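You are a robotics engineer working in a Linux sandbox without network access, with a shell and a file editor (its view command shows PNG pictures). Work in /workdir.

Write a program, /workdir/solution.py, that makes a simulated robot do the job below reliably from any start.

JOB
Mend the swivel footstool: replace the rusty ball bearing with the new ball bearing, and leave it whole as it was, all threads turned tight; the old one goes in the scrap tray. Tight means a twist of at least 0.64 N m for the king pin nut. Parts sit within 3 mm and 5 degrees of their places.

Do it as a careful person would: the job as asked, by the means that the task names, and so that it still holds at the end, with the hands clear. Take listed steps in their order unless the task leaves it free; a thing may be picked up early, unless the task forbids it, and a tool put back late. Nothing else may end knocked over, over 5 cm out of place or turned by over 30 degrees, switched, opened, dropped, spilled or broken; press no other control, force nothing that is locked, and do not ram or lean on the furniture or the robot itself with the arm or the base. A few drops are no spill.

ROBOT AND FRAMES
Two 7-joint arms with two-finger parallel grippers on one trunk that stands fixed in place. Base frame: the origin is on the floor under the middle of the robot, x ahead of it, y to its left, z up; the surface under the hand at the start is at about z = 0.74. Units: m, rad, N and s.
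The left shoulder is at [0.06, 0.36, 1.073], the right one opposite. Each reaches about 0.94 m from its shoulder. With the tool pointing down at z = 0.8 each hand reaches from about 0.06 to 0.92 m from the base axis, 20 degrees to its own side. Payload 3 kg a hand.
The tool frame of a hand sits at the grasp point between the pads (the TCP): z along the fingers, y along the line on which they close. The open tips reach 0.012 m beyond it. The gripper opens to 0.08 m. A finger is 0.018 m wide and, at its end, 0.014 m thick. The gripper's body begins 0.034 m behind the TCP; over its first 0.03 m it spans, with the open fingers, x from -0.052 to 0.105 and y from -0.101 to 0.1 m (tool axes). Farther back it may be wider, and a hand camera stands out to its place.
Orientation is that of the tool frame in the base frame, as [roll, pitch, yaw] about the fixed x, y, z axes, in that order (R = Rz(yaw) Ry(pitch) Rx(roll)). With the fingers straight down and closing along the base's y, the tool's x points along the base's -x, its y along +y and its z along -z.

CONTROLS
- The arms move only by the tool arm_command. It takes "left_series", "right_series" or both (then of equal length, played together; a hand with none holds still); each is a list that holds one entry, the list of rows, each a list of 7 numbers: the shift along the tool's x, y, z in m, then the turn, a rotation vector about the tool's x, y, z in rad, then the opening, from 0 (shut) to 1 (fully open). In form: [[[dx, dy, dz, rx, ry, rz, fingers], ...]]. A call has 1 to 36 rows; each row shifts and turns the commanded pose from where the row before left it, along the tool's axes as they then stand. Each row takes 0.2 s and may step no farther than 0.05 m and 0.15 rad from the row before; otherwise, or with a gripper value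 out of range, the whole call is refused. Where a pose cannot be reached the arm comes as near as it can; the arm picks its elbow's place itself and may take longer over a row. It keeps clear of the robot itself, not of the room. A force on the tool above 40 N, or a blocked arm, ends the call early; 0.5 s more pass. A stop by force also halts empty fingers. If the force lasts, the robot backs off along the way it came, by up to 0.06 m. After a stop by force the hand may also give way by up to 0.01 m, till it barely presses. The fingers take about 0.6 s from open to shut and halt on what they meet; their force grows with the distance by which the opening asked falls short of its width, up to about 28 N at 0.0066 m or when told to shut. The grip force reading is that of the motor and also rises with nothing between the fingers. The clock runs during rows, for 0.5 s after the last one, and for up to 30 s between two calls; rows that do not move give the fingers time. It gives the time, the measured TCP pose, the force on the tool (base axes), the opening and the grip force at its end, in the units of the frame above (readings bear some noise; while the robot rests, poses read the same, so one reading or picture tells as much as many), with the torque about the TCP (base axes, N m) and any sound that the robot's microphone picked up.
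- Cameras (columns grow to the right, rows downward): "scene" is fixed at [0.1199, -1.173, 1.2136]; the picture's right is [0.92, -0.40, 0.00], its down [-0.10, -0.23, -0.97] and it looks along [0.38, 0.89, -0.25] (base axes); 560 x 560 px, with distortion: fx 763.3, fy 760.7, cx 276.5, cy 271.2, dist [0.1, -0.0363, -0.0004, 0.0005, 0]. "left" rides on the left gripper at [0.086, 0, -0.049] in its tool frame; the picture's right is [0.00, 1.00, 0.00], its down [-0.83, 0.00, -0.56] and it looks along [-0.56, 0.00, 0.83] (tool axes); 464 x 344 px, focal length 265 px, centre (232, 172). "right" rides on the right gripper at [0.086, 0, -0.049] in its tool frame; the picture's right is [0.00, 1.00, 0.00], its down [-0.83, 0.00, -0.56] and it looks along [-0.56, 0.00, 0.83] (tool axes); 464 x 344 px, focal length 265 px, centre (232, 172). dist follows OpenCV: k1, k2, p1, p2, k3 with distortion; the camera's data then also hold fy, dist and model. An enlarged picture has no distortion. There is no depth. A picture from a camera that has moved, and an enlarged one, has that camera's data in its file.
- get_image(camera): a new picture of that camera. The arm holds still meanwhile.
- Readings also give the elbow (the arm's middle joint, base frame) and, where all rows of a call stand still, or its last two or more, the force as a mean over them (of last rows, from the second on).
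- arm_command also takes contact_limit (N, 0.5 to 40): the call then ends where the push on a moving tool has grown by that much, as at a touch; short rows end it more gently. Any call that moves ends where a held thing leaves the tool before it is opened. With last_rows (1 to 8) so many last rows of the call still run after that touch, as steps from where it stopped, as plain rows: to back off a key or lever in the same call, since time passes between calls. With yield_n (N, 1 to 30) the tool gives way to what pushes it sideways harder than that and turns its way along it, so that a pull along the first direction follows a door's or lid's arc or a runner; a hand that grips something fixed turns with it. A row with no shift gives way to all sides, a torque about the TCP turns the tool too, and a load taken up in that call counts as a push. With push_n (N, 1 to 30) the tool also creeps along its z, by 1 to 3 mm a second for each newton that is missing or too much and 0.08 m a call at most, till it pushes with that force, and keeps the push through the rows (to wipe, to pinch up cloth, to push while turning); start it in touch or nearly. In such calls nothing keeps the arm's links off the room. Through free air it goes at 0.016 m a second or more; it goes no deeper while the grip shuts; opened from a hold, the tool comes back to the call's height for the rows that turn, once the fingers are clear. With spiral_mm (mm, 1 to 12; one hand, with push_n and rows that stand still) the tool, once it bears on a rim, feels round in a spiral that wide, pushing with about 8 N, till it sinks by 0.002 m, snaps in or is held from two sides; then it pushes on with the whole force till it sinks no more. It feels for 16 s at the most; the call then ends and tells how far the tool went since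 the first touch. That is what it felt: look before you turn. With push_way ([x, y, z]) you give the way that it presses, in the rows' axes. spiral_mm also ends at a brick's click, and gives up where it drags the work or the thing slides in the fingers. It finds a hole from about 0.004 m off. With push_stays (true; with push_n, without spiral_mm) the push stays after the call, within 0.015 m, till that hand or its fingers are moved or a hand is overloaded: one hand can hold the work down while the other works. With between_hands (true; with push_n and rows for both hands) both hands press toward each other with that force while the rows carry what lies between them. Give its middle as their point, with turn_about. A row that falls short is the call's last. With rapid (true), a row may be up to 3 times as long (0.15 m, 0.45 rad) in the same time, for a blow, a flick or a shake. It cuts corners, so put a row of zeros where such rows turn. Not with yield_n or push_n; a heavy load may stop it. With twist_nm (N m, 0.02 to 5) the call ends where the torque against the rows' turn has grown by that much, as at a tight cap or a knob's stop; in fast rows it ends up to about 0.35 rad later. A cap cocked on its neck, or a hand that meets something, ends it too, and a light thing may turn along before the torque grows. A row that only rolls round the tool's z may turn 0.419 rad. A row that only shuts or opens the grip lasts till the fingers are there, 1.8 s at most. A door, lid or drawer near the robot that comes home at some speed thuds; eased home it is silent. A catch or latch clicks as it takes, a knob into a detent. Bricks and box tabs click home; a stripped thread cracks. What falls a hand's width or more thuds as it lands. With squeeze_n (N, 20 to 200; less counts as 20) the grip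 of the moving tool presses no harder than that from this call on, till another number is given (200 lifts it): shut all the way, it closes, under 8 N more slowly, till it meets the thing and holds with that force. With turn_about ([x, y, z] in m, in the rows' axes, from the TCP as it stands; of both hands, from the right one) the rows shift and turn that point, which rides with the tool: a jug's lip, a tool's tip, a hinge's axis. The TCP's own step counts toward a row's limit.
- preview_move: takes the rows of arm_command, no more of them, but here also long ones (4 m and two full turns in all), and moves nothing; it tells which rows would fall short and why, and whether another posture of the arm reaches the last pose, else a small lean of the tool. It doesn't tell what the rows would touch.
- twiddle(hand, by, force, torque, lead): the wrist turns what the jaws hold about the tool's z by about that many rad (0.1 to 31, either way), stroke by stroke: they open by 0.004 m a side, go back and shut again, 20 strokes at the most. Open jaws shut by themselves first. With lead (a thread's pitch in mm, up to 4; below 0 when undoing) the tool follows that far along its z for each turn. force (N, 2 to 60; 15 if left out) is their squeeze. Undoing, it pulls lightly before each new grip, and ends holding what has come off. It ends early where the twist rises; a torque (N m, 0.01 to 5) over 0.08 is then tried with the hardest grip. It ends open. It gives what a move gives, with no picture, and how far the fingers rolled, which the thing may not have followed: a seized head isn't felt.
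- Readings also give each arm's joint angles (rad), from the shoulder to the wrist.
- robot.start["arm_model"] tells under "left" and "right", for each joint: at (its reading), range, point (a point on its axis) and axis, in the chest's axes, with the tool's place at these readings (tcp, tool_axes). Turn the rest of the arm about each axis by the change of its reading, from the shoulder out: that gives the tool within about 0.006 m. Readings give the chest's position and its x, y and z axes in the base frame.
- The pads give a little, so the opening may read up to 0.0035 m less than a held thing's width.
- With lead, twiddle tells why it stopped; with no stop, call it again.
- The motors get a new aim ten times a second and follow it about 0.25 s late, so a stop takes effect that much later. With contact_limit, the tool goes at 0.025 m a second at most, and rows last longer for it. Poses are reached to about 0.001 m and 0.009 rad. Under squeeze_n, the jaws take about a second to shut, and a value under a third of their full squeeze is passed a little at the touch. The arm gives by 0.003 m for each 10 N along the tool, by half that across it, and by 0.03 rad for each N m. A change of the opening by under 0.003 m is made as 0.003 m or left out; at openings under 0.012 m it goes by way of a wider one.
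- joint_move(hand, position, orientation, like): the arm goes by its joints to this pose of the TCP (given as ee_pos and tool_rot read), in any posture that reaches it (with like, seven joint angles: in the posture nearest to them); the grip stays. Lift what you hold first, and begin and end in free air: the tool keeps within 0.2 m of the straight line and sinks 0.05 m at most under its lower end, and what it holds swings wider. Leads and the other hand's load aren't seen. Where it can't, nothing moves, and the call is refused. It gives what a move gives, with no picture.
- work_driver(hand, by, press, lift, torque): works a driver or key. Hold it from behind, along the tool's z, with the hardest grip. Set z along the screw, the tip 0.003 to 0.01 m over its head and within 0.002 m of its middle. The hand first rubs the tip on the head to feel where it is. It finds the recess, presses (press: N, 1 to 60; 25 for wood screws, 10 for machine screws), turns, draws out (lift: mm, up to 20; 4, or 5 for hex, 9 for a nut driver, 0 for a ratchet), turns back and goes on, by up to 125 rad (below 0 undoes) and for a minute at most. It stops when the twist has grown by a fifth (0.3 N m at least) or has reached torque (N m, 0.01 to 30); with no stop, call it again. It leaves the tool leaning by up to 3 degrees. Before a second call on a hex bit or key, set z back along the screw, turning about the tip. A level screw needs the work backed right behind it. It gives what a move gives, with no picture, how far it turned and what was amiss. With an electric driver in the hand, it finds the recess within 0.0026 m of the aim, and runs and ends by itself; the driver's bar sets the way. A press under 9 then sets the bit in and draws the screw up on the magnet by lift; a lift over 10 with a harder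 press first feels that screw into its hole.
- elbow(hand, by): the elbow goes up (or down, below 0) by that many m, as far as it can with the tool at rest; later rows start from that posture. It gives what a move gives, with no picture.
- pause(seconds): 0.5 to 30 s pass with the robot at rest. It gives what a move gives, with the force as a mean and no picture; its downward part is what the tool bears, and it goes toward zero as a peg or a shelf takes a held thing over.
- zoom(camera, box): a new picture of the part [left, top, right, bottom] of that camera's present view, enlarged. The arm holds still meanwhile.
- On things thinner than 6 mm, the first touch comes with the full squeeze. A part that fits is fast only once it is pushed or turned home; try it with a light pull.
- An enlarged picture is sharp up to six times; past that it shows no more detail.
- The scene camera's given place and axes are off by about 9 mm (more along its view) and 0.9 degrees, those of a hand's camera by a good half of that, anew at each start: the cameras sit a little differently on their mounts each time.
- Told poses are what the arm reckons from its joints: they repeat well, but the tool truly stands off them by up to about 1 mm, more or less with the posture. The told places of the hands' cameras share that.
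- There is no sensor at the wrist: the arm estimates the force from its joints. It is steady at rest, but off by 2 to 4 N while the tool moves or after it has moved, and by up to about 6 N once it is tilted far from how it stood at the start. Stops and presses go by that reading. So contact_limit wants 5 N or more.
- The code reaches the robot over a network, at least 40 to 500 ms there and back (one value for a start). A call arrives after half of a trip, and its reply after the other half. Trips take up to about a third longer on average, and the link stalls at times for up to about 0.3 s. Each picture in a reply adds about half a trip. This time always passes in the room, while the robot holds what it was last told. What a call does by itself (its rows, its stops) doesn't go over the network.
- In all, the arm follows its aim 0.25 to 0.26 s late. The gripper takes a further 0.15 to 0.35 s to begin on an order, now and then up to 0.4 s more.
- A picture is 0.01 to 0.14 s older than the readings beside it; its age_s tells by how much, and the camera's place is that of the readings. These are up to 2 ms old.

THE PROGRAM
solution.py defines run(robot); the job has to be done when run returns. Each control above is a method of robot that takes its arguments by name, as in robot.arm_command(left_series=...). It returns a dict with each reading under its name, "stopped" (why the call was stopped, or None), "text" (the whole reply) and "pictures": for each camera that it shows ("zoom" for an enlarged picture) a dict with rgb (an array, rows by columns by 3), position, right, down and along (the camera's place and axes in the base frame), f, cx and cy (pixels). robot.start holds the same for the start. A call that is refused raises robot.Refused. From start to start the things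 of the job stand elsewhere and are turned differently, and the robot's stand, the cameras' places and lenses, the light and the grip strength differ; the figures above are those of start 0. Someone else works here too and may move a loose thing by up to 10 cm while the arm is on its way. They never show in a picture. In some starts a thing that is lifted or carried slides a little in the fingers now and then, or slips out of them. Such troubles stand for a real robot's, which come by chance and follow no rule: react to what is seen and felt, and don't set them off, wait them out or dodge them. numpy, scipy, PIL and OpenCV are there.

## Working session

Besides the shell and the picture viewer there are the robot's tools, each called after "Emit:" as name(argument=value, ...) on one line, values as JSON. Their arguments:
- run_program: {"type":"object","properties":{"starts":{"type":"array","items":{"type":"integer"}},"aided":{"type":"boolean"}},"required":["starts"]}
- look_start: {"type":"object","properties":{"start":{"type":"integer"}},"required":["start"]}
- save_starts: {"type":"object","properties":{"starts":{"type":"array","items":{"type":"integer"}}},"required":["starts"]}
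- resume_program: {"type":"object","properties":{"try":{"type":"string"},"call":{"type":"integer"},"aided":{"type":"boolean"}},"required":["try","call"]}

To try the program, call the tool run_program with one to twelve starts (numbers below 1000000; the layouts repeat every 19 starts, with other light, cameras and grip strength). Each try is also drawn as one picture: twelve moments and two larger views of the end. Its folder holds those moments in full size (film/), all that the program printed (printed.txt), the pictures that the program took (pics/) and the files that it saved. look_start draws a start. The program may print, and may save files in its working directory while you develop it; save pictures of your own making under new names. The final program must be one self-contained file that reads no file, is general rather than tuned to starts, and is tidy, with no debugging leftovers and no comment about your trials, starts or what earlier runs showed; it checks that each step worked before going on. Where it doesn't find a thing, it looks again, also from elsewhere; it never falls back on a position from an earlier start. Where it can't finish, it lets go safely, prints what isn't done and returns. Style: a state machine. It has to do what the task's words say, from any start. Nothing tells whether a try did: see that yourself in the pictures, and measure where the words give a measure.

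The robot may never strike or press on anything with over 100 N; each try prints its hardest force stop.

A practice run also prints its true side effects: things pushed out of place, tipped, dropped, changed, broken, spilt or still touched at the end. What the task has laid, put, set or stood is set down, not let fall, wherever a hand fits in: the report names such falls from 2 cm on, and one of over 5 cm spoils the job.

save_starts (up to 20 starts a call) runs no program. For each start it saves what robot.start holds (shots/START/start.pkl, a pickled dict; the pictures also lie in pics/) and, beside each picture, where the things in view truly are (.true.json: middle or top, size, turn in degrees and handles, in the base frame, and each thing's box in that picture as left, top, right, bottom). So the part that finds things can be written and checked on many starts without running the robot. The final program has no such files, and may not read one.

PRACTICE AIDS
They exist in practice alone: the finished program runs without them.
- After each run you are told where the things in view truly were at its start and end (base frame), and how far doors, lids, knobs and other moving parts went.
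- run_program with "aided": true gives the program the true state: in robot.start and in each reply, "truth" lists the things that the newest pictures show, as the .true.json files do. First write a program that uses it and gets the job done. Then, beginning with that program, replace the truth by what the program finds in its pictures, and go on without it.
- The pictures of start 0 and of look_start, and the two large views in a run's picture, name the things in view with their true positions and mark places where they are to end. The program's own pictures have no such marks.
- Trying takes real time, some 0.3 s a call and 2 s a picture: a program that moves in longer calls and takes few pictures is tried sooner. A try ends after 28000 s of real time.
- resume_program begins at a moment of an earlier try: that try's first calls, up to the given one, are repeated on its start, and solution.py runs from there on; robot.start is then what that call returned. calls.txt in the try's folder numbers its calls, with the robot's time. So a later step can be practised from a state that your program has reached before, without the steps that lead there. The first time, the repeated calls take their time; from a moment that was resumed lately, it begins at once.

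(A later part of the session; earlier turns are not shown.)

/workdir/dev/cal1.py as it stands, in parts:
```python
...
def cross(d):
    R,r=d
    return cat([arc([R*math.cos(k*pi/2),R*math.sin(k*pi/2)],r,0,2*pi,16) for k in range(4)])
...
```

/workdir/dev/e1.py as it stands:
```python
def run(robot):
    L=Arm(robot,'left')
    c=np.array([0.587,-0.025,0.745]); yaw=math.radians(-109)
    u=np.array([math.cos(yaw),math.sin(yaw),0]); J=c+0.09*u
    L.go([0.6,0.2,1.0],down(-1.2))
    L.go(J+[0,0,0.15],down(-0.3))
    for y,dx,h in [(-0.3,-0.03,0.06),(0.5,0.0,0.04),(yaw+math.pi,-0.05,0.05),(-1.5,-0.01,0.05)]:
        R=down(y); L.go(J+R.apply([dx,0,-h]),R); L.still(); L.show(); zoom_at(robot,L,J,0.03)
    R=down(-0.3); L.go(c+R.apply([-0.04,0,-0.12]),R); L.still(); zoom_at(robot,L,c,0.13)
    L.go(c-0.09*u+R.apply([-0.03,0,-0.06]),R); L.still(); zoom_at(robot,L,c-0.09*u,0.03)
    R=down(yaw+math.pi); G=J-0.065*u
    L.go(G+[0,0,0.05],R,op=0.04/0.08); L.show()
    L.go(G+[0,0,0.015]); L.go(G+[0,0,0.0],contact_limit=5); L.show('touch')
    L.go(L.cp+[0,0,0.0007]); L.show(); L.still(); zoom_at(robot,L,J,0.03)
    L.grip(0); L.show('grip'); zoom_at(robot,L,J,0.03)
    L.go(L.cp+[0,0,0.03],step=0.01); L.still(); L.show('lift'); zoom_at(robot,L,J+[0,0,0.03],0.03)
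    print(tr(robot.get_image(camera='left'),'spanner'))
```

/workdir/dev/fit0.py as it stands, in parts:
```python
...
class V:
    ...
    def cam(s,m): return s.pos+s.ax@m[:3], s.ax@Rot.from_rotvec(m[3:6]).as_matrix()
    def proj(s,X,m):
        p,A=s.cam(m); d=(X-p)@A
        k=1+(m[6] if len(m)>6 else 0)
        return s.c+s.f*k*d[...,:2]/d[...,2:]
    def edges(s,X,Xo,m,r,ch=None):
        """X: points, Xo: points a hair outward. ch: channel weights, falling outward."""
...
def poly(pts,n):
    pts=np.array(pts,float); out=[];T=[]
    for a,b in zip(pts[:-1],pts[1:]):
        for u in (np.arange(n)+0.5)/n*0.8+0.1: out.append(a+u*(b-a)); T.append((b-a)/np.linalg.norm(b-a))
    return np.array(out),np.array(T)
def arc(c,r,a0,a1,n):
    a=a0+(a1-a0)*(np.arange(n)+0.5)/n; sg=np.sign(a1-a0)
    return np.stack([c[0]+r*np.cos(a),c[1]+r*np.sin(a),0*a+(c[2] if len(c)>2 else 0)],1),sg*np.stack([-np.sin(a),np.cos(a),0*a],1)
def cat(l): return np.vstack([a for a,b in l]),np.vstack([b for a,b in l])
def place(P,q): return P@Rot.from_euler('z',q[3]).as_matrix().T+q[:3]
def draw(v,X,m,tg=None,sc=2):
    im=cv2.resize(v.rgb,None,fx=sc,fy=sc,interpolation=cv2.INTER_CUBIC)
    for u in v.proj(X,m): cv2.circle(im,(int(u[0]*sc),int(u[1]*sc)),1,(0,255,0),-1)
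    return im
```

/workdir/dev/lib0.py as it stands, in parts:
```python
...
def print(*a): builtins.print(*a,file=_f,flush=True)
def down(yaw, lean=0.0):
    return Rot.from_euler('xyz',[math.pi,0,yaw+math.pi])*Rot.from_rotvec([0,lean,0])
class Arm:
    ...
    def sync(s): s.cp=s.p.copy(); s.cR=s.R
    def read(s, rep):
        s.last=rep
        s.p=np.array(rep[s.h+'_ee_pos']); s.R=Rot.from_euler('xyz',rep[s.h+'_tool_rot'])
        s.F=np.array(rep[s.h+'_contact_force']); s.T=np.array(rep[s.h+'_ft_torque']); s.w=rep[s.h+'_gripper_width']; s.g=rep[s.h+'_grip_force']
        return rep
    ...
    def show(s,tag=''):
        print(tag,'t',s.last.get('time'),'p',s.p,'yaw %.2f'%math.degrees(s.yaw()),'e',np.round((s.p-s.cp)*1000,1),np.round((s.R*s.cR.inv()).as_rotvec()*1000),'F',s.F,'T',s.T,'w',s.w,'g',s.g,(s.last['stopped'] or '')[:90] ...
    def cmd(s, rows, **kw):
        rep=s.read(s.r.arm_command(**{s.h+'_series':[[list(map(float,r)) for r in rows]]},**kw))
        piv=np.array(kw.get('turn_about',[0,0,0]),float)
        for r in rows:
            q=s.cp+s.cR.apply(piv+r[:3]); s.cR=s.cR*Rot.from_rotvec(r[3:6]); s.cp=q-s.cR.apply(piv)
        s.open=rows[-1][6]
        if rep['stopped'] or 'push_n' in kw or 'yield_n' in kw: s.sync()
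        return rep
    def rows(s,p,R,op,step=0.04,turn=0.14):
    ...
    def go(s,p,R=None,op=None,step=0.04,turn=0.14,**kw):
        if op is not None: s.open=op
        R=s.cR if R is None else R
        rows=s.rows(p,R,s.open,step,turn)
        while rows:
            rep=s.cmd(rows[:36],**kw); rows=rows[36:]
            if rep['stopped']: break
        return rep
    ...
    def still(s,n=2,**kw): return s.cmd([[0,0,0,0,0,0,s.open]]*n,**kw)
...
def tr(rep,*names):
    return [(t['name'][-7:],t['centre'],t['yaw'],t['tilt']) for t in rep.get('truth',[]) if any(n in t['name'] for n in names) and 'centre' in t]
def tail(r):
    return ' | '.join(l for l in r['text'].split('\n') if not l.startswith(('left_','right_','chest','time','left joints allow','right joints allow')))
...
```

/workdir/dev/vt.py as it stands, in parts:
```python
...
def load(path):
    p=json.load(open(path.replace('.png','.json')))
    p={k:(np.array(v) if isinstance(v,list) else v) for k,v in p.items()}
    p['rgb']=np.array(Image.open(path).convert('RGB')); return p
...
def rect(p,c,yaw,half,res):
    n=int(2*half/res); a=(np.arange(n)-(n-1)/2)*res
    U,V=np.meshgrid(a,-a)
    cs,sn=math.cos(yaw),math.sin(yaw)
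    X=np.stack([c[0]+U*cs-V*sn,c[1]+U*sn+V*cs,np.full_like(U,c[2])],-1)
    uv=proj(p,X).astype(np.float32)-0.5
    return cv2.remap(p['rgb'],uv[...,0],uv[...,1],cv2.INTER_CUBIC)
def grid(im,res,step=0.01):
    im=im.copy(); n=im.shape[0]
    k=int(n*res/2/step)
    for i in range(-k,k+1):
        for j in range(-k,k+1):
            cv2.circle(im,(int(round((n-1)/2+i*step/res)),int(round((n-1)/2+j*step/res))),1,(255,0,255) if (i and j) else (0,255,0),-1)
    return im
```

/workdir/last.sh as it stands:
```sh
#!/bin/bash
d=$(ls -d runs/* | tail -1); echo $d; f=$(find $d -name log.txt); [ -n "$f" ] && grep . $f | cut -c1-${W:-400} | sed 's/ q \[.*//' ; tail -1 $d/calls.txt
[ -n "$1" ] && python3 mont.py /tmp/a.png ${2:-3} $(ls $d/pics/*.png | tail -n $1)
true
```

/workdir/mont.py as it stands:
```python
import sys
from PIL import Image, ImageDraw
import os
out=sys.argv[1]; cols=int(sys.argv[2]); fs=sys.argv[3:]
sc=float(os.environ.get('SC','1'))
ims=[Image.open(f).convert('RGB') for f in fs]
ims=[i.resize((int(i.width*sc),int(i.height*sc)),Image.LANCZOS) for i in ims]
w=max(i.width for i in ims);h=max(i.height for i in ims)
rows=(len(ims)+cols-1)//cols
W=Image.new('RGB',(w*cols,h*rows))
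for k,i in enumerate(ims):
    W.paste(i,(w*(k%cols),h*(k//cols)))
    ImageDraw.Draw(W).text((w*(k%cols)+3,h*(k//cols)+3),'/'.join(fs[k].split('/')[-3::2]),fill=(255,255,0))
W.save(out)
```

Emit:
resume_program(try="009_start3", call=53, aided=true)

```text
start 3: the program ran to its end; ended at 128 s after 32 calls; force stops 0; side effects: none; picture: runs/010_start3/film.png
truly, at the start (base frame, m): footstool base middle [0.606, 0.281, 0.812], turned -8.0 degrees; new ball bearing middle [0.717, 0.013, 0.745], turned -103.0 degrees; seat cross middle [0.606, 0.281, 0.871], turned -8.0 degrees; round wooden seat middle [0.606, 0.281, 0.886], turned -8.0 degrees; swivel scrap top [0.711, -0.14, 0.744], turned -92.0 degrees; spanner middle [0.587, -0.025, 0.745], turned -109.0 degrees; scrap tray middle [0.711, -0.14, 0.752], turned -92.0 degrees
truly, at the end (base frame, m): footstool base middle [0.606, 0.281, 0.812], turned -8.0 degrees; new ball bearing middle [0.717, 0.013, 0.745], turned -103.0 degrees; bearing ring middle [0.606, 0.281, 0.862], turned -8.0 degrees; seat cross middle [0.606, 0.281, 0.871], turned -8.0 degrees; round wooden seat middle [0.687, 0.581, 0.763], turned -8.0 degrees; king pin nut middle [0.606, 0.281, 0.88], turned -8.0 degrees; rusty ball bearing middle [0.606, 0.281, 0.853], turned -8.0 degrees; swivel scrap top [0.711, -0.14, 0.744], turned -92.0 degrees; spanner middle [0.587, -0.025, 0.745], turned -109.0 degrees; leaflet middle [0.9, -0.04, 0.873], turned -90.0 degrees; scrap tray middle [0.711, -0.14, 0.752], turned -92.0 degrees
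```

```bash
cd /workdir; ./last.sh 10 4 | cut -c1-170
```

```text
runs/010_start3
 t 89.6 p [0.5842 0.08   0.9576] yaw -49.14 e [ -2.2 199.  152.6] [   2.    2. -558.] F [-1.   0.7  1. ] T [-0.11 -0.2  -0.02] w 0.0799 g 0.1 
 t 93.7 p [0.5643 0.1019 0.9378] yaw -3.19 e [  6.6 212.  152.8] [  -2.    2. -556.] F [ 1.8 -0.8  0.8] T [0.08 0.15 0.05] w 0.0799 g 0.0 
 t 97.6 p [0.603  0.1341 0.9472] yaw 39.00 e [ 29.  196.9 152.2] [  -4.    1. -559.] F [-1.1 -0.6  0. ] T [ 0.05 -0.17  0.04] w 0.0799 g 0.1 
 t 104.4 p [0.56   0.0938 0.9479] yaw -117.60 e [  1.6 213.9 152.9] [   1.    6. -553.] F [0.1 0.3 0.4] T [-0.05 -0.08  0.  ] w 0.0799 g 0.2 
 t 116.0 p [0.6157 0.1439 0.9482] yaw 39.51 e [ 36.8 192.5 153.2] [  -7.    3. -550.] F [0.5 0.6 0.1] T [-0.11  0.03 -0.15] w 0.04 g 0.1 
touch t 118.6 p [0.6149 0.1439 0.8978] yaw 39.22 e [ 36.  192.5 152.8] [  -6.    4. -555.] F [ 0.1 -0.2  2. ] T [-0.01 -0.01  0.12] w 0.04 g 0.2 
 t 119.7 p [0.615  0.1441 0.898 ] yaw 39.28 e [ 36.1 192.7 152.3] [  -7.    2. -554.] F [ 0.2 -0.3  2. ] T [-0.01  0.    0.11] w 0.04 g 0.1 
grip t 123.2 p [0.6149 0.144  0.899 ] yaw 39.28 e [ 36.  192.6 153.3] [  -7.    2. -554.] F [ 0.2 -0.4  1.2] T [0.01 0.01 0.07] w 0.0 g 22.2 
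lift t 126.8 p [0.6156 0.144  0.9285] yaw 39.28 e [ 36.7 192.6 152.8] [  -7.    2. -554.] F [-0.1 -0.7 -1.8] T [ 0.01 -0.05  0.  ] w 0.0 g 22.8 
[('spanner', [0.587, -0.025, 0.745], -109.0, 1)]
85 127.8 s get_image
```

View /tmp/a.png

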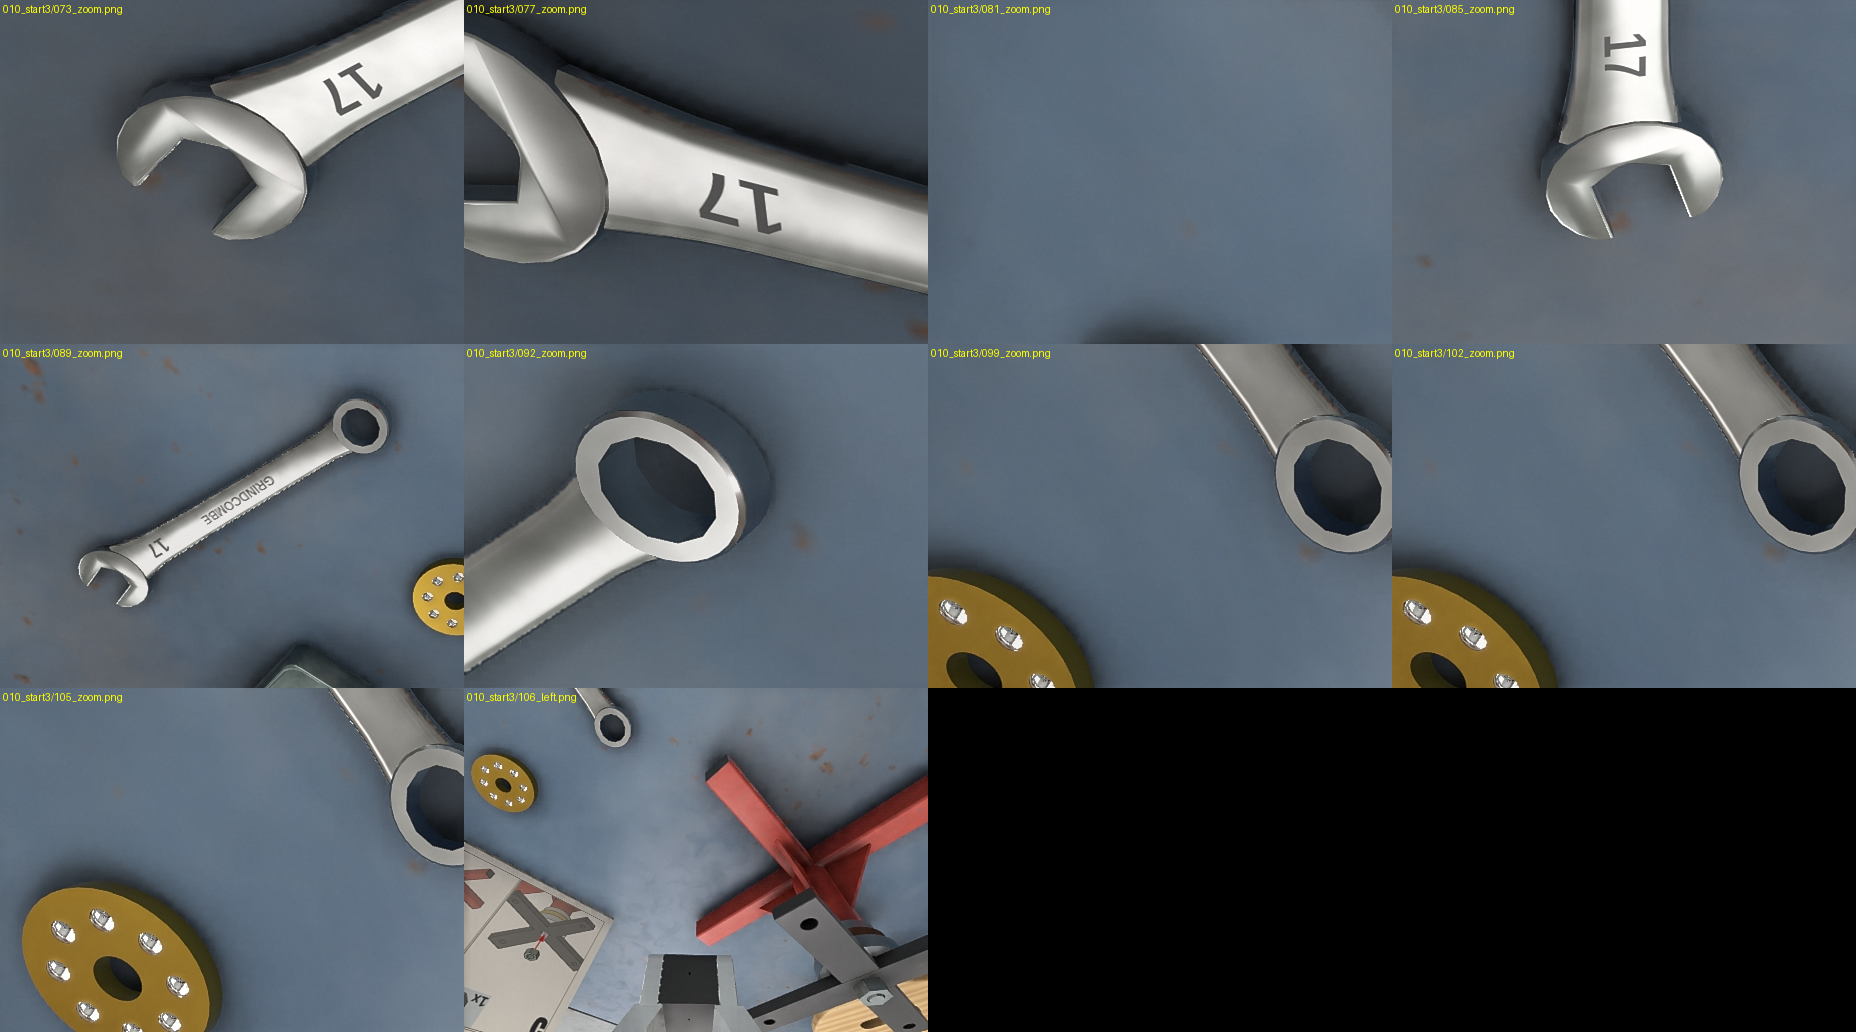

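```bash
cd /workdir; python3 - <<'EOF'
s=open('dev/lib0.py').read()
s=s.replace("        if rep['stopped'] or 'push_n' in kw","        if np.linalg.norm(s.p-s.cp)>0.008 and not rep['stopped']: print('SHORT',tail(rep)); s.sync()\n        if rep['stopped'] or 'push_n' in kw")
open('dev/lib0.py','w').write(s)
s=open('dev/e1.py').read()
s=s.replace("    L.go([0.6,0.2,1.0],down(-1.2))\n","    L.go([0.6,0.2,1.0],down(-1.2))\n    print(tail(robot.preview_move(left_series=[L.rows(J+[0,0,0.15],down(-0.3),1)])))\n    Rr=Arm(robot,'right'); Rr.go([0.4,-0.45,1.1]); Rr.show()\n")
open('dev/e1.py','w').write(s)
EOF
cat dev/lib0.py dev/e1.py > solution.py
```

```text
(no output)
```

Emit:
resume_program(try="009_start3", call=53, aided=true)

```text
start 3: the program ran to its end; ended at 134 s after 34 calls; force stops 0; side effects: swivel spanner is still touched; picture: runs/011_start3/film.png
truly, at the start (base frame, m): footstool base middle [0.606, 0.281, 0.812], turned -8.0 degrees; new ball bearing middle [0.717, 0.013, 0.745], turned -103.0 degrees; seat cross middle [0.606, 0.281, 0.871], turned -8.0 degrees; round wooden seat middle [0.606, 0.281, 0.886], turned -8.0 degrees; swivel scrap top [0.711, -0.14, 0.744], turned -92.0 degrees; spanner middle [0.587, -0.025, 0.745], turned -109.0 degrees; scrap tray middle [0.711, -0.14, 0.752], turned -92.0 degrees
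truly, at the end (base frame, m): footstool base middle [0.606, 0.281, 0.812], turned -8.0 degrees; new ball bearing middle [0.717, 0.013, 0.745], turned -103.0 degrees; round wooden seat middle [0.687, 0.581, 0.763], turned -8.0 degrees; swivel scrap top [0.711, -0.14, 0.744], turned -92.0 degrees; spanner middle [0.588, -0.025, 0.774], turned -108.0 degrees; scrap tray middle [0.711, -0.14, 0.752], turned -92.0 degrees; leaflet middle [0.9, -0.04, 0.873], turned -90.0 degrees
```

```bash
cd /workdir; ./last.sh 10 4 | cut -c1-250
```

```text
runs/011_start3
left hand would fall short: row 4, 5, 6, 7, 8, 9 (row 4: the arm would meet the other arm; short by 0.02 m and 0.052 rad; no clear posture reaches the last pose from here; it does with the tool turned by [0.244, -0.07, 0.0] rad about the base axes)
 t 89.8 p [ 0.4    -0.4491  1.0997] yaw 0.03 e [ 0.   0.9 -0.3] [0. 0. 0.] F [ 0.7 -1.2 -0.3] T [0.24 0.05 0.12] w 0.0799 g 0.1 
 t 95.2 p [ 0.5853 -0.1196  0.8052] yaw -17.22 e [-1.1 -0.6  0.2] [-2.  0. -1.] F [-0.5  0.   0.2] T [-0.07 -0.1  -0.01] w 0.0799 g 0.0 
 t 99.3 p [ 0.5575 -0.1111  0.7854] yaw 28.51 e [-0.2 -1.   0.4] [-0.  2. -2.] F [ 1.  -0.2  0.5] T [ 0.02 -0.02  0.04] w 0.0799 g 0.1 
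 t 103.3 p [ 0.5736 -0.0636  0.7957] yaw 70.79 e [-0.4 -0.8  0.7] [-0. -0. -4.] F [-1.3 -1.1 -0.3] T [ 0.05 -0.26  0.07] w 0.0799 g 0.0 
 t 110.1 p [ 0.5584 -0.1208  0.7955] yaw -85.92 e [-0.  -0.7  0.5] [ 2. -0.  0.] F [-0.8  0.1  0.3] T [-0.16  0.    0.05] w 0.0799 g 0.0 
 t 121.6 p [ 0.5791 -0.0486  0.7958] yaw 71.08 e [0.2 0.  0.8] [-4.  3.  1.] F [ 0.5 -0.8  0.1] T [-0.03  0.02  0.04] w 0.04 g 0.1 
touch t 124.6 p [ 0.5784 -0.0482  0.752 ] yaw 70.79 e [0. 0. 0.] [0. 0. 0.] F [-0.4  1.2  2.2] T [-0.15 -0.12  0.02] w 0.04 g 0.0 stopped in row 1 (left hand): the force on the tool changed by as much as was asked; the c
 t 125.6 p [ 0.5784 -0.0483  0.7533] yaw 70.68 e [ 0.  -0.1  0.6] [ 0. -0. -2.] F [-1.3  0.9  0.9] T [-0.13 -0.19  0.02] w 0.04 g 0.1 
grip t 129.1 p [ 0.5786 -0.0495  0.7529] yaw 70.68 e [ 0.2 -1.3  0.2] [ 0. -0. -2.] F [-1.7  0.5  0.6] T [-0.12 -0.15  0.  ] w 0.0184 g 29.2 
lift t 132.7 p [ 0.5783 -0.0489  0.7828] yaw 70.68 e [-0.1 -0.7  0.1] [ 0. -0. -2.] F [-0.3 -0.2 -2.2] T [ 0.02 -0.06 -0.09] w 0.0184 g 29.1 
[('spanner', [0.588, -0.025, 0.774], -108.0, 1)]
87 133.7 s get_image
```

View /tmp/a.png

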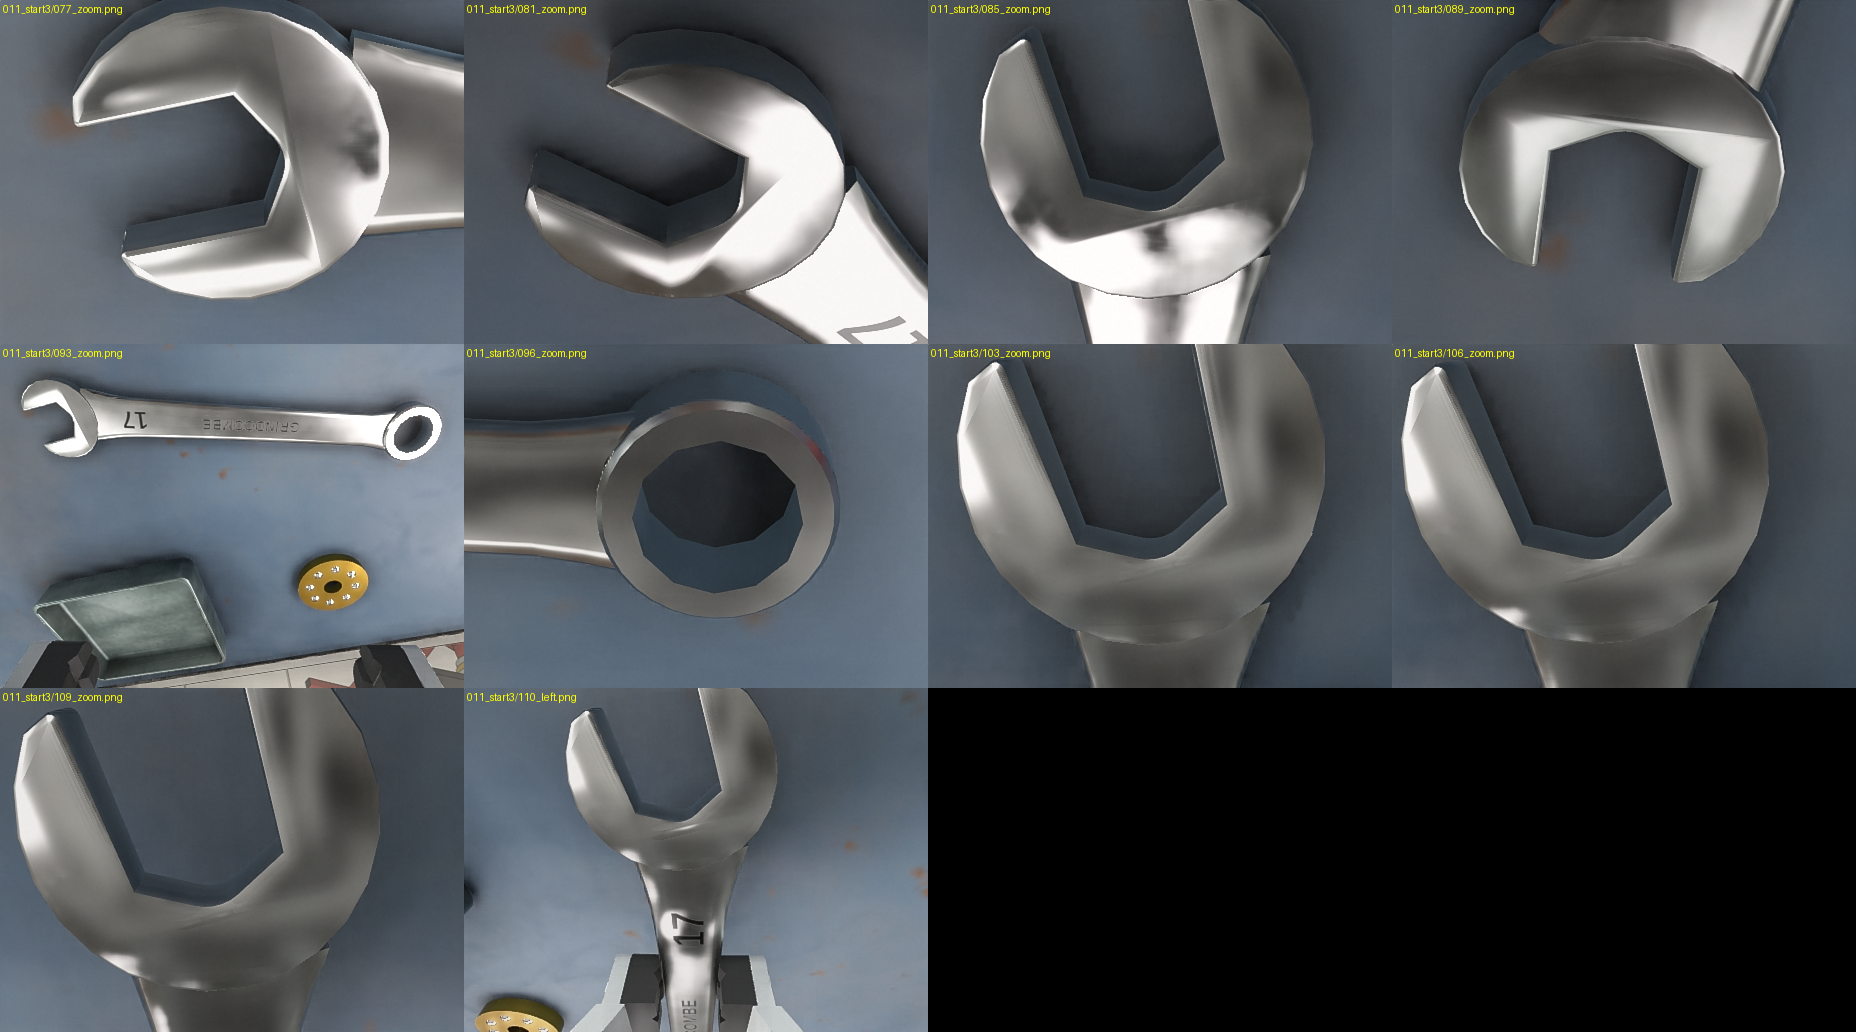

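```bash
cd /workdir; cat > dev/cal2.py <<'EOF'
import sys; sys.path.insert(0,'dev')
from fit0 import *
from vt import rect,grid
pi=math.pi
m=np.load('/tmp/m_009_start3.npy')[:7]
fs=sorted(glob.glob(f'runs/011_start3/pics/*.png'))[-10:]; vs=[V(load(f)) for f in fs]
def jaw(d):
    g,a,b,v,cx,R=d
    return cat([poly([[b,g,0],[a,g,0]],14),poly([[a,g,0],[a-v*0.75,g*0.25,0]],5),poly([[a-v*0.75,-g*0.25,0],[a,-g,0]],5),poly([[a,-g,0],[b,-g,0]],14),
      arc([cx,0],R,-0.75,-2.6,16),arc([cx,0],R,2.0,0.75,12)])
y=math.radians(-109); u=np.array([math.cos(y),math.sin(y),0])
x0=np.array([*(np.array([0.587,-0.025,0.747])+0.09*u),y+0.26,0.0088,-0.005,0.012,0.005,-0.002,0.019]); x=x0.copy()
sig=np.array([0.005,0.005,0.003,0.1,0.0001,1e-6,1e-6,0.0001,0.0001,0.0001])
use=[0,1,2,3,6]
for it,r in enumerate([30,30,20,12,8,6,5,4,4]):
    if it==3: sig[[4,7,8,9]]=0.002
    P,T=jaw(x[4:]); obs=[(vs[i],*vs[i].edges(place(P,x),place(P+1e-4*T,x),m,r,None)) for i in use]
    def res(x,split=False):
        M=place(jaw(x[4:])[0],x)
        o=[((v.proj(M,m)-tg)*n).sum(1)[ok] for v,tg,n,ok in obs]
        if split: return o
        o=np.concatenate(o); s=max(1,r/3); o=np.sign(o)*s*np.sqrt(np.log1p((o/s)**2))
        return np.r_[o*0.5,(x-x0)/sig]
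    x=least_squares(res,x,x_scale=sig,max_nfev=12).x
print(x*1000,math.degrees(x[3]),[np.median(abs(o)) for o in res(x,True)])
def pic(v):
    p,A=v.cam(m); return dict(rgb=v.rgb,position=p,right=A[:,0],down=A[:,1],along=A[:,2],f=v.f,cx=v.c[0],cy=v.c[1])
a=np.hstack([grid(rect(pic(vs[i]),x[:3],x[3],0.025,0.0001),0.0001,0.005) for i in (0,2,3)])
yy=x[3]-math.radians(15); u=np.array([math.cos(yy),math.sin(yy),0])
b=grid(rect(pic(vs[4]),x[:3]-0.09*u,yy,0.15,0.0002),0.0002,0.01)[600:900]
c=np.hstack([grid(rect(pic(vs[5]),x[:3]-0.185*u+[0,0,0.004],yy,0.025,0.0001),0.0001,0.005)]+[cv2.resize(draw(vs[i],place(jaw(x[4:])[0],x),m),(500,500)) for i in (0,6)])
Image.fromarray(np.vstack([a,b,c])).save('/tmp/a.png')
EOF
python3 dev/cal2.py
```

```text
[  557.816  -110.41    746.354 -1622.597     8.895    -5.       12.        4.9      -1.853    19.334] -92.96795054530955 [np.float64(1.796140256134755), np.float64(0.6333175826841109), np.float64(0.5425779583789623), np.float64(1.513979583343342), np.float64(0.5681771480739075)]Traceback (most recent call last):
  File "/workdir/dev/cal2.py", line 32, in <module>
    Image.fromarray(np.vstack([a,b,c])).save('/tmp/a.png')
                    ~~~~~~~~~^^^^^^^^^
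    return _nx.concatenate(arrs, 0, dtype=dtype, casting=casting)
           ~~~~~~~~~~~~~~~^^^^^^^^^^^^^^^^^^^^^^^^^^^^^^^^^^^^^^^
ValueError: all the input array dimensions except for the concatenation axis must match exactly, but along dimension 1, the array at index 0 has size 1500 and the array at index 1 has size 1499
```

View /tmp/a.png

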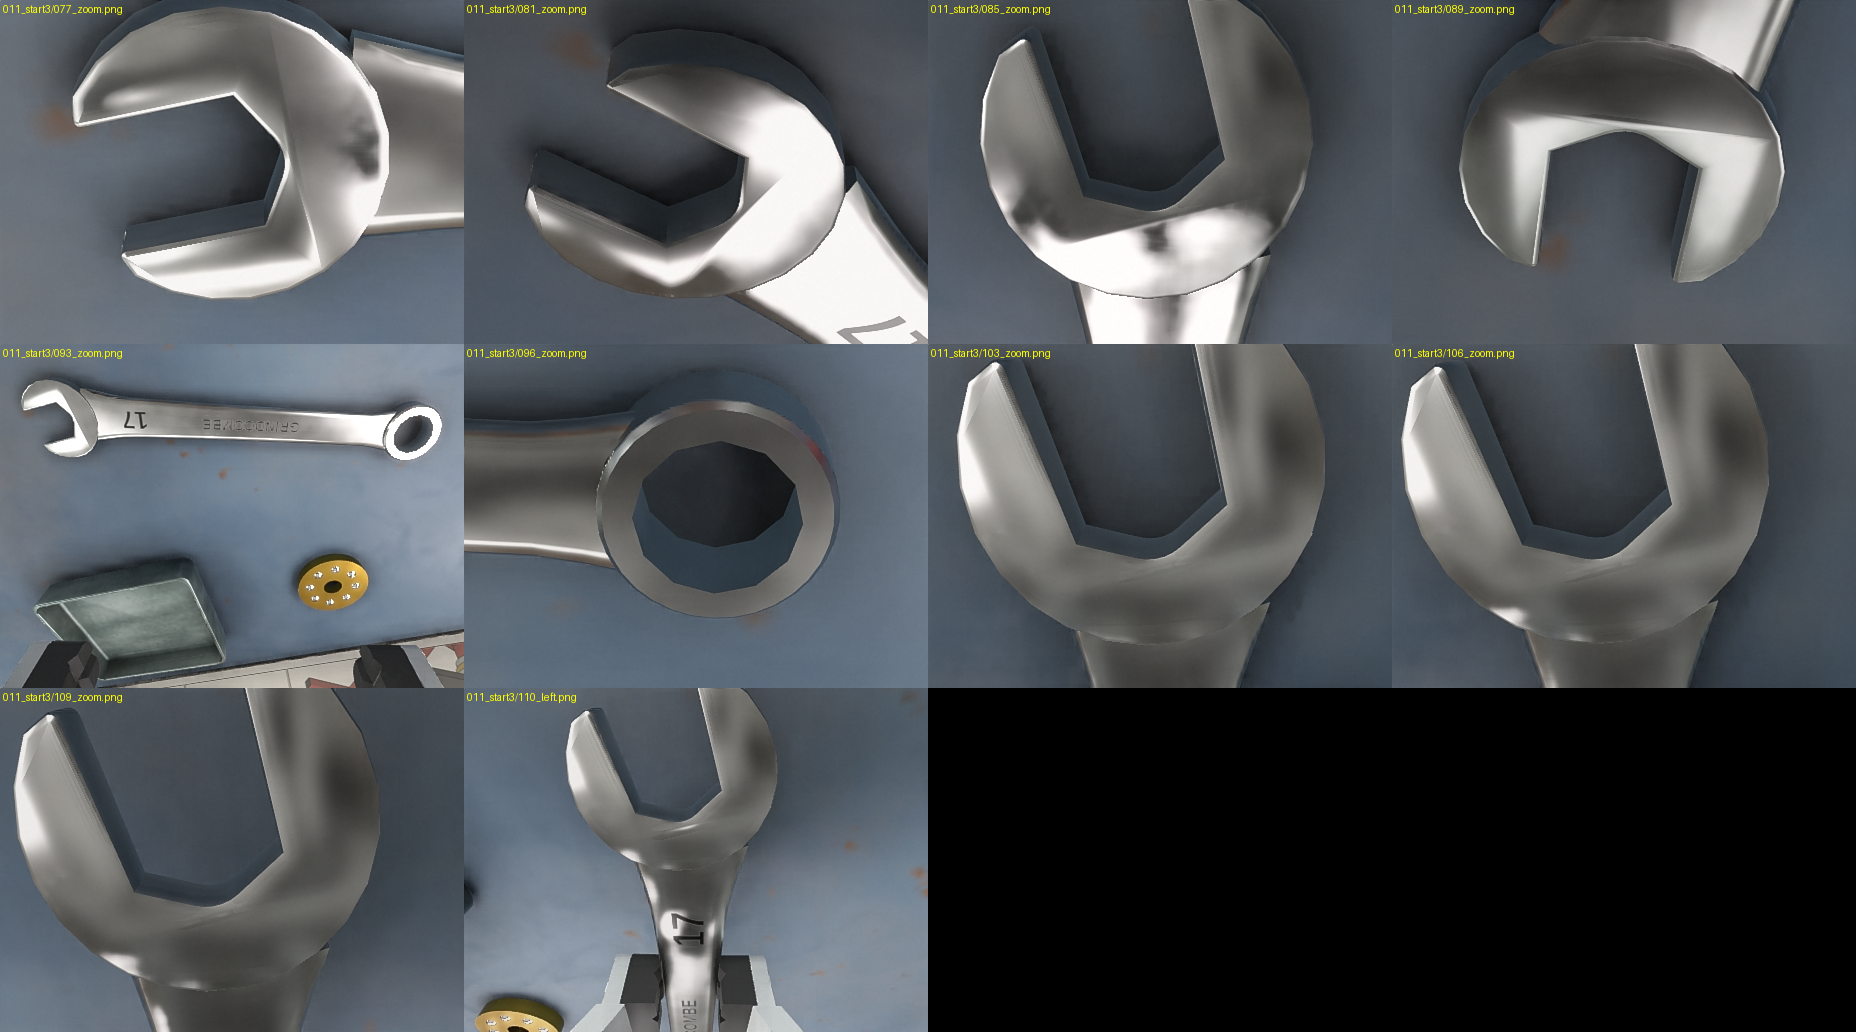

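```bash
cd /workdir; sed -i 's/n=int(2\*half\/res)/n=int(round(2*half\/res))/' dev/vt.py; cat >> dev/cal2.py <<'EOF'
# in-hand pose
v=vs[8]; q0=x[:4]+[0,0,0.03,0]; q=q0.copy()
for r in (30,20,10,5,4):
    P,T=jaw(x[4:]); tg,n,ok=v.edges(place(P,q),place(P+1e-4*T,q),m,r)
    q=least_squares(lambda q:np.r_[((v.proj(place(P,q),m)-tg)*n).sum(1)[ok],(q[2]-q0[2])/0.0003],q,loss='cauchy',f_scale=r/3,x_scale=[1e-3]*3+[0.05]).x
print('in hand',(q[:3]-v.tp)@v.tR*1000,math.degrees(q[3]-math.atan2(v.tR[1,0],v.tR[0,0])))
EOF
python3 dev/cal2.py; tail -3 runs/011_start3/calls.txt
```

```text
[  557.816  -110.41    746.354 -1622.597     8.895    -5.       12.        4.9      -1.853    19.334] -92.96795054530955 [np.float64(1.796140256134755), np.float64(0.6333175826841109), np.float64(0.5425779583789623), np.float64(1.513979583343342), np.float64(0.5681771480739075)]
in hand [65.281 -3.697  7.101] 16.85240089004499
85 132.7 s arm_command
86 133.1 s zoom
87 133.7 s get_image
```

View /tmp/a.png

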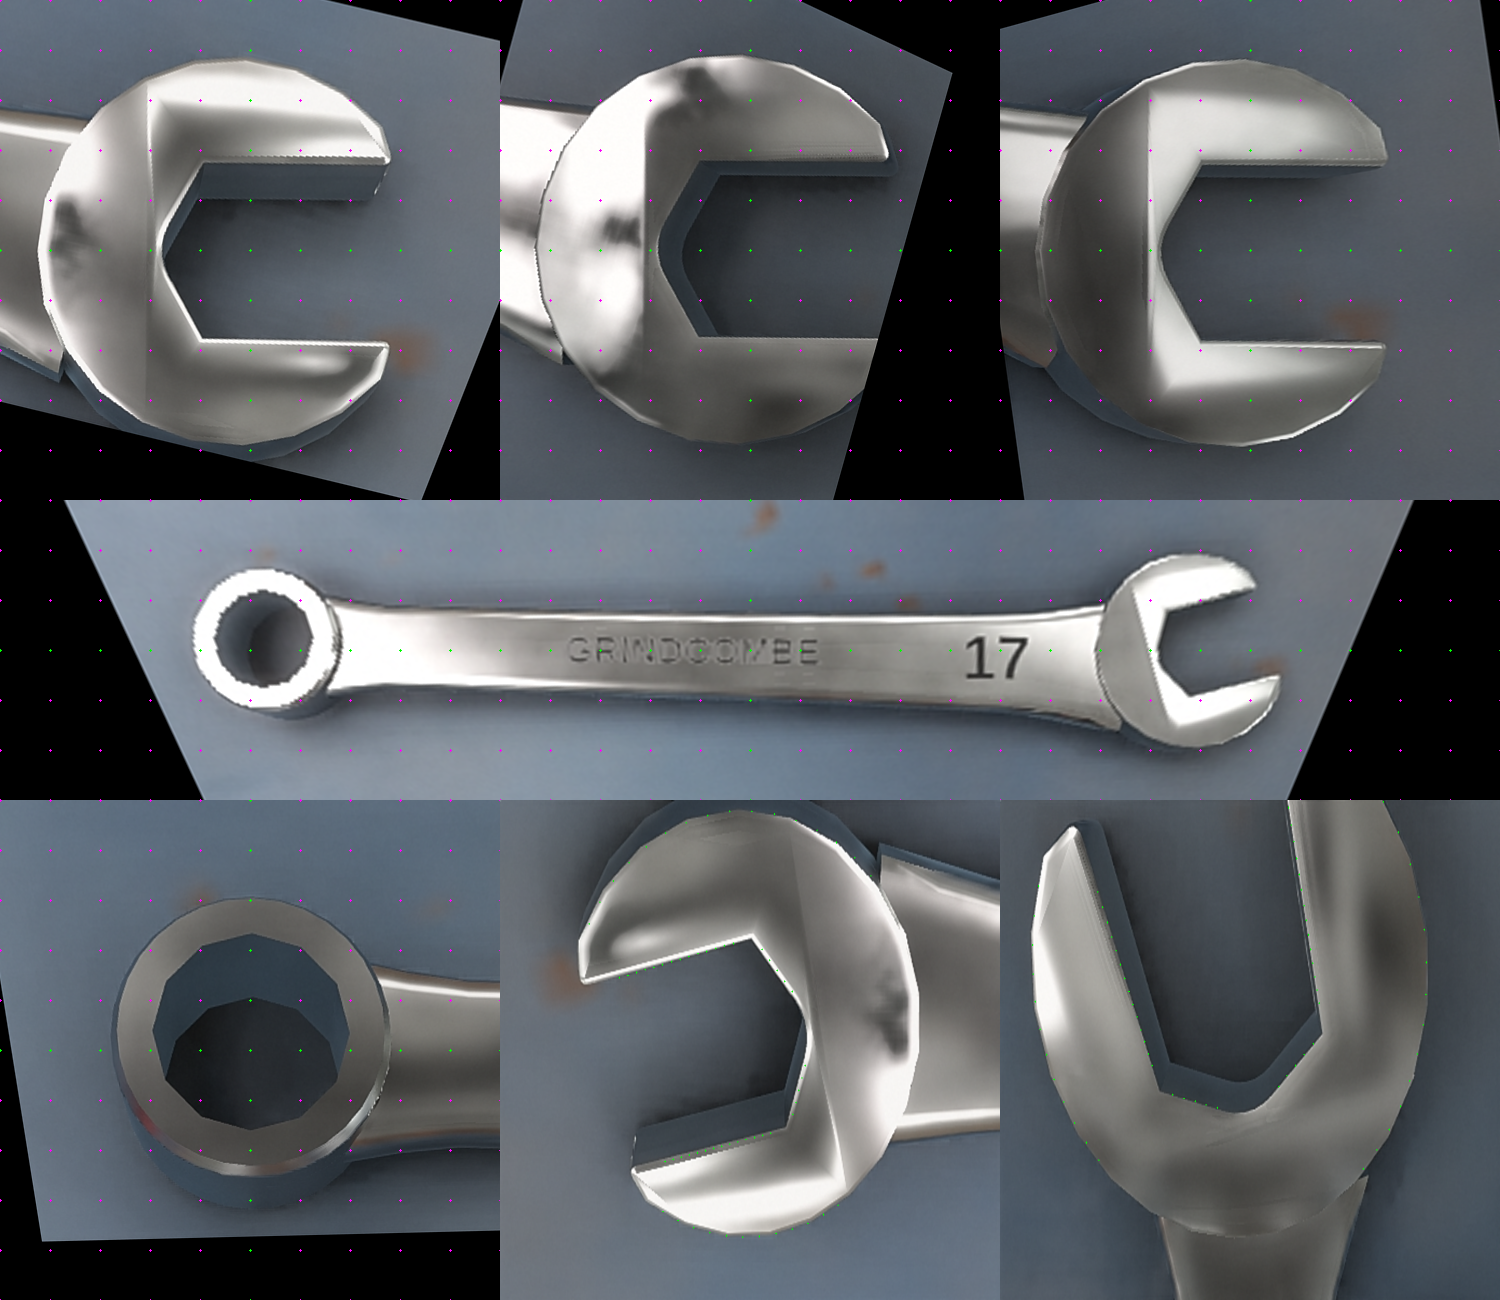

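```bash
cd /workdir; cat > dev/e1.py <<'EOF'
def run(robot):
    L=Arm(robot,'left')
    N=np.array([0.6058,0.2825,0.8835]); th=math.radians(52.5); J=np.array([0.0653,-0.0037,0.0071]); a=math.radians(16.85)
    u=np.array([math.cos(th),math.sin(th),0]); v=np.array([-u[1],u[0],0])
    R=down(th-a-math.pi)
    def at(back,z): return np.array([*(N-back*u)[:2],z])-R.apply(J)
    def rel():
        j=L.p+L.R.apply(J)-N; return np.round(np.array([j@u,j@v,j[2]])*1000,2)
    L.go([0.56,-0.02,0.93]); L.go([0.53,0.1,0.93],down(-0.5)); L.go(at(0.022,0.92),R)
    L.go(at(0.022,0.8825),R,contact_limit=5); L.still(); L.show(); print(rel())
    for i in range(4):
        e=rel()
        if abs(e[1])<0.2: break
        L.go(L.cp-v*e[1]/1000); L.show('corr'); print(rel())
    robot.zoom(camera='left',box=[112,0,352,178])
    L.go(L.cp+0.02*u,contact_limit=5,step=0.004); L.show('in'); print(rel())
    robot.zoom(camera='left',box=[112,0,352,178])
    L.still(3); F0=L.F.copy();T0=L.T.copy()
    piv=L.R.inv().apply(N-L.p); piv[2]=0
    for i in range(22):
        r=L.cmd([[0,0,0,0,0,-0.03,0]],turn_about=list(piv))
        tq=(L.T-T0+np.cross(L.p-N,L.F-F0))[2]
        L.show('tq %.2f'%tq)
        if i%5==4:
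            r=robot.zoom(camera='left',box=[112,0,352,178]); print(tr(r,'nut','base','cross'))
        if abs(tq)>2.5: break
EOF
cat dev/lib0.py dev/e1.py > solution.py
```

```text
(no output)
```

Emit:
resume_program(try="011_start3", call=85, aided=true)

```text
start 3: the program ran to its end; ended at 179 s after 37 calls; force stops 0; side effects: swivel spanner is still touched; picture: runs/012_start3/film.png
truly, at the start (base frame, m): footstool base middle [0.606, 0.281, 0.812], turned -8.0 degrees; new ball bearing middle [0.717, 0.013, 0.745], turned -103.0 degrees; seat cross middle [0.606, 0.281, 0.871], turned -8.0 degrees; round wooden seat middle [0.606, 0.281, 0.886], turned -8.0 degrees; swivel scrap top [0.711, -0.14, 0.744], turned -92.0 degrees; spanner middle [0.587, -0.025, 0.745], turned -109.0 degrees; scrap tray middle [0.711, -0.14, 0.752], turned -92.0 degrees
truly, at the end (base frame, m): footstool base middle [0.607, 0.282, 0.812], turned -8.0 degrees; new ball bearing middle [0.717, 0.013, 0.745], turned -103.0 degrees; bearing ring middle [0.607, 0.282, 0.862], turned -8.0 degrees; seat cross middle [0.607, 0.282, 0.871], turned -8.0 degrees; round wooden seat middle [0.687, 0.581, 0.763], turned -8.0 degrees; king pin nut middle [0.607, 0.282, 0.88], turned -8.0 degrees; swivel scrap top [0.711, -0.14, 0.744], turned -92.0 degrees; spanner middle [0.583, 0.177, 0.879], turned 75.0 degrees; scrap tray middle [0.711, -0.14, 0.752], turned -92.0 degrees; leaflet middle [0.9, -0.04, 0.873], turned -90.0 degrees
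```

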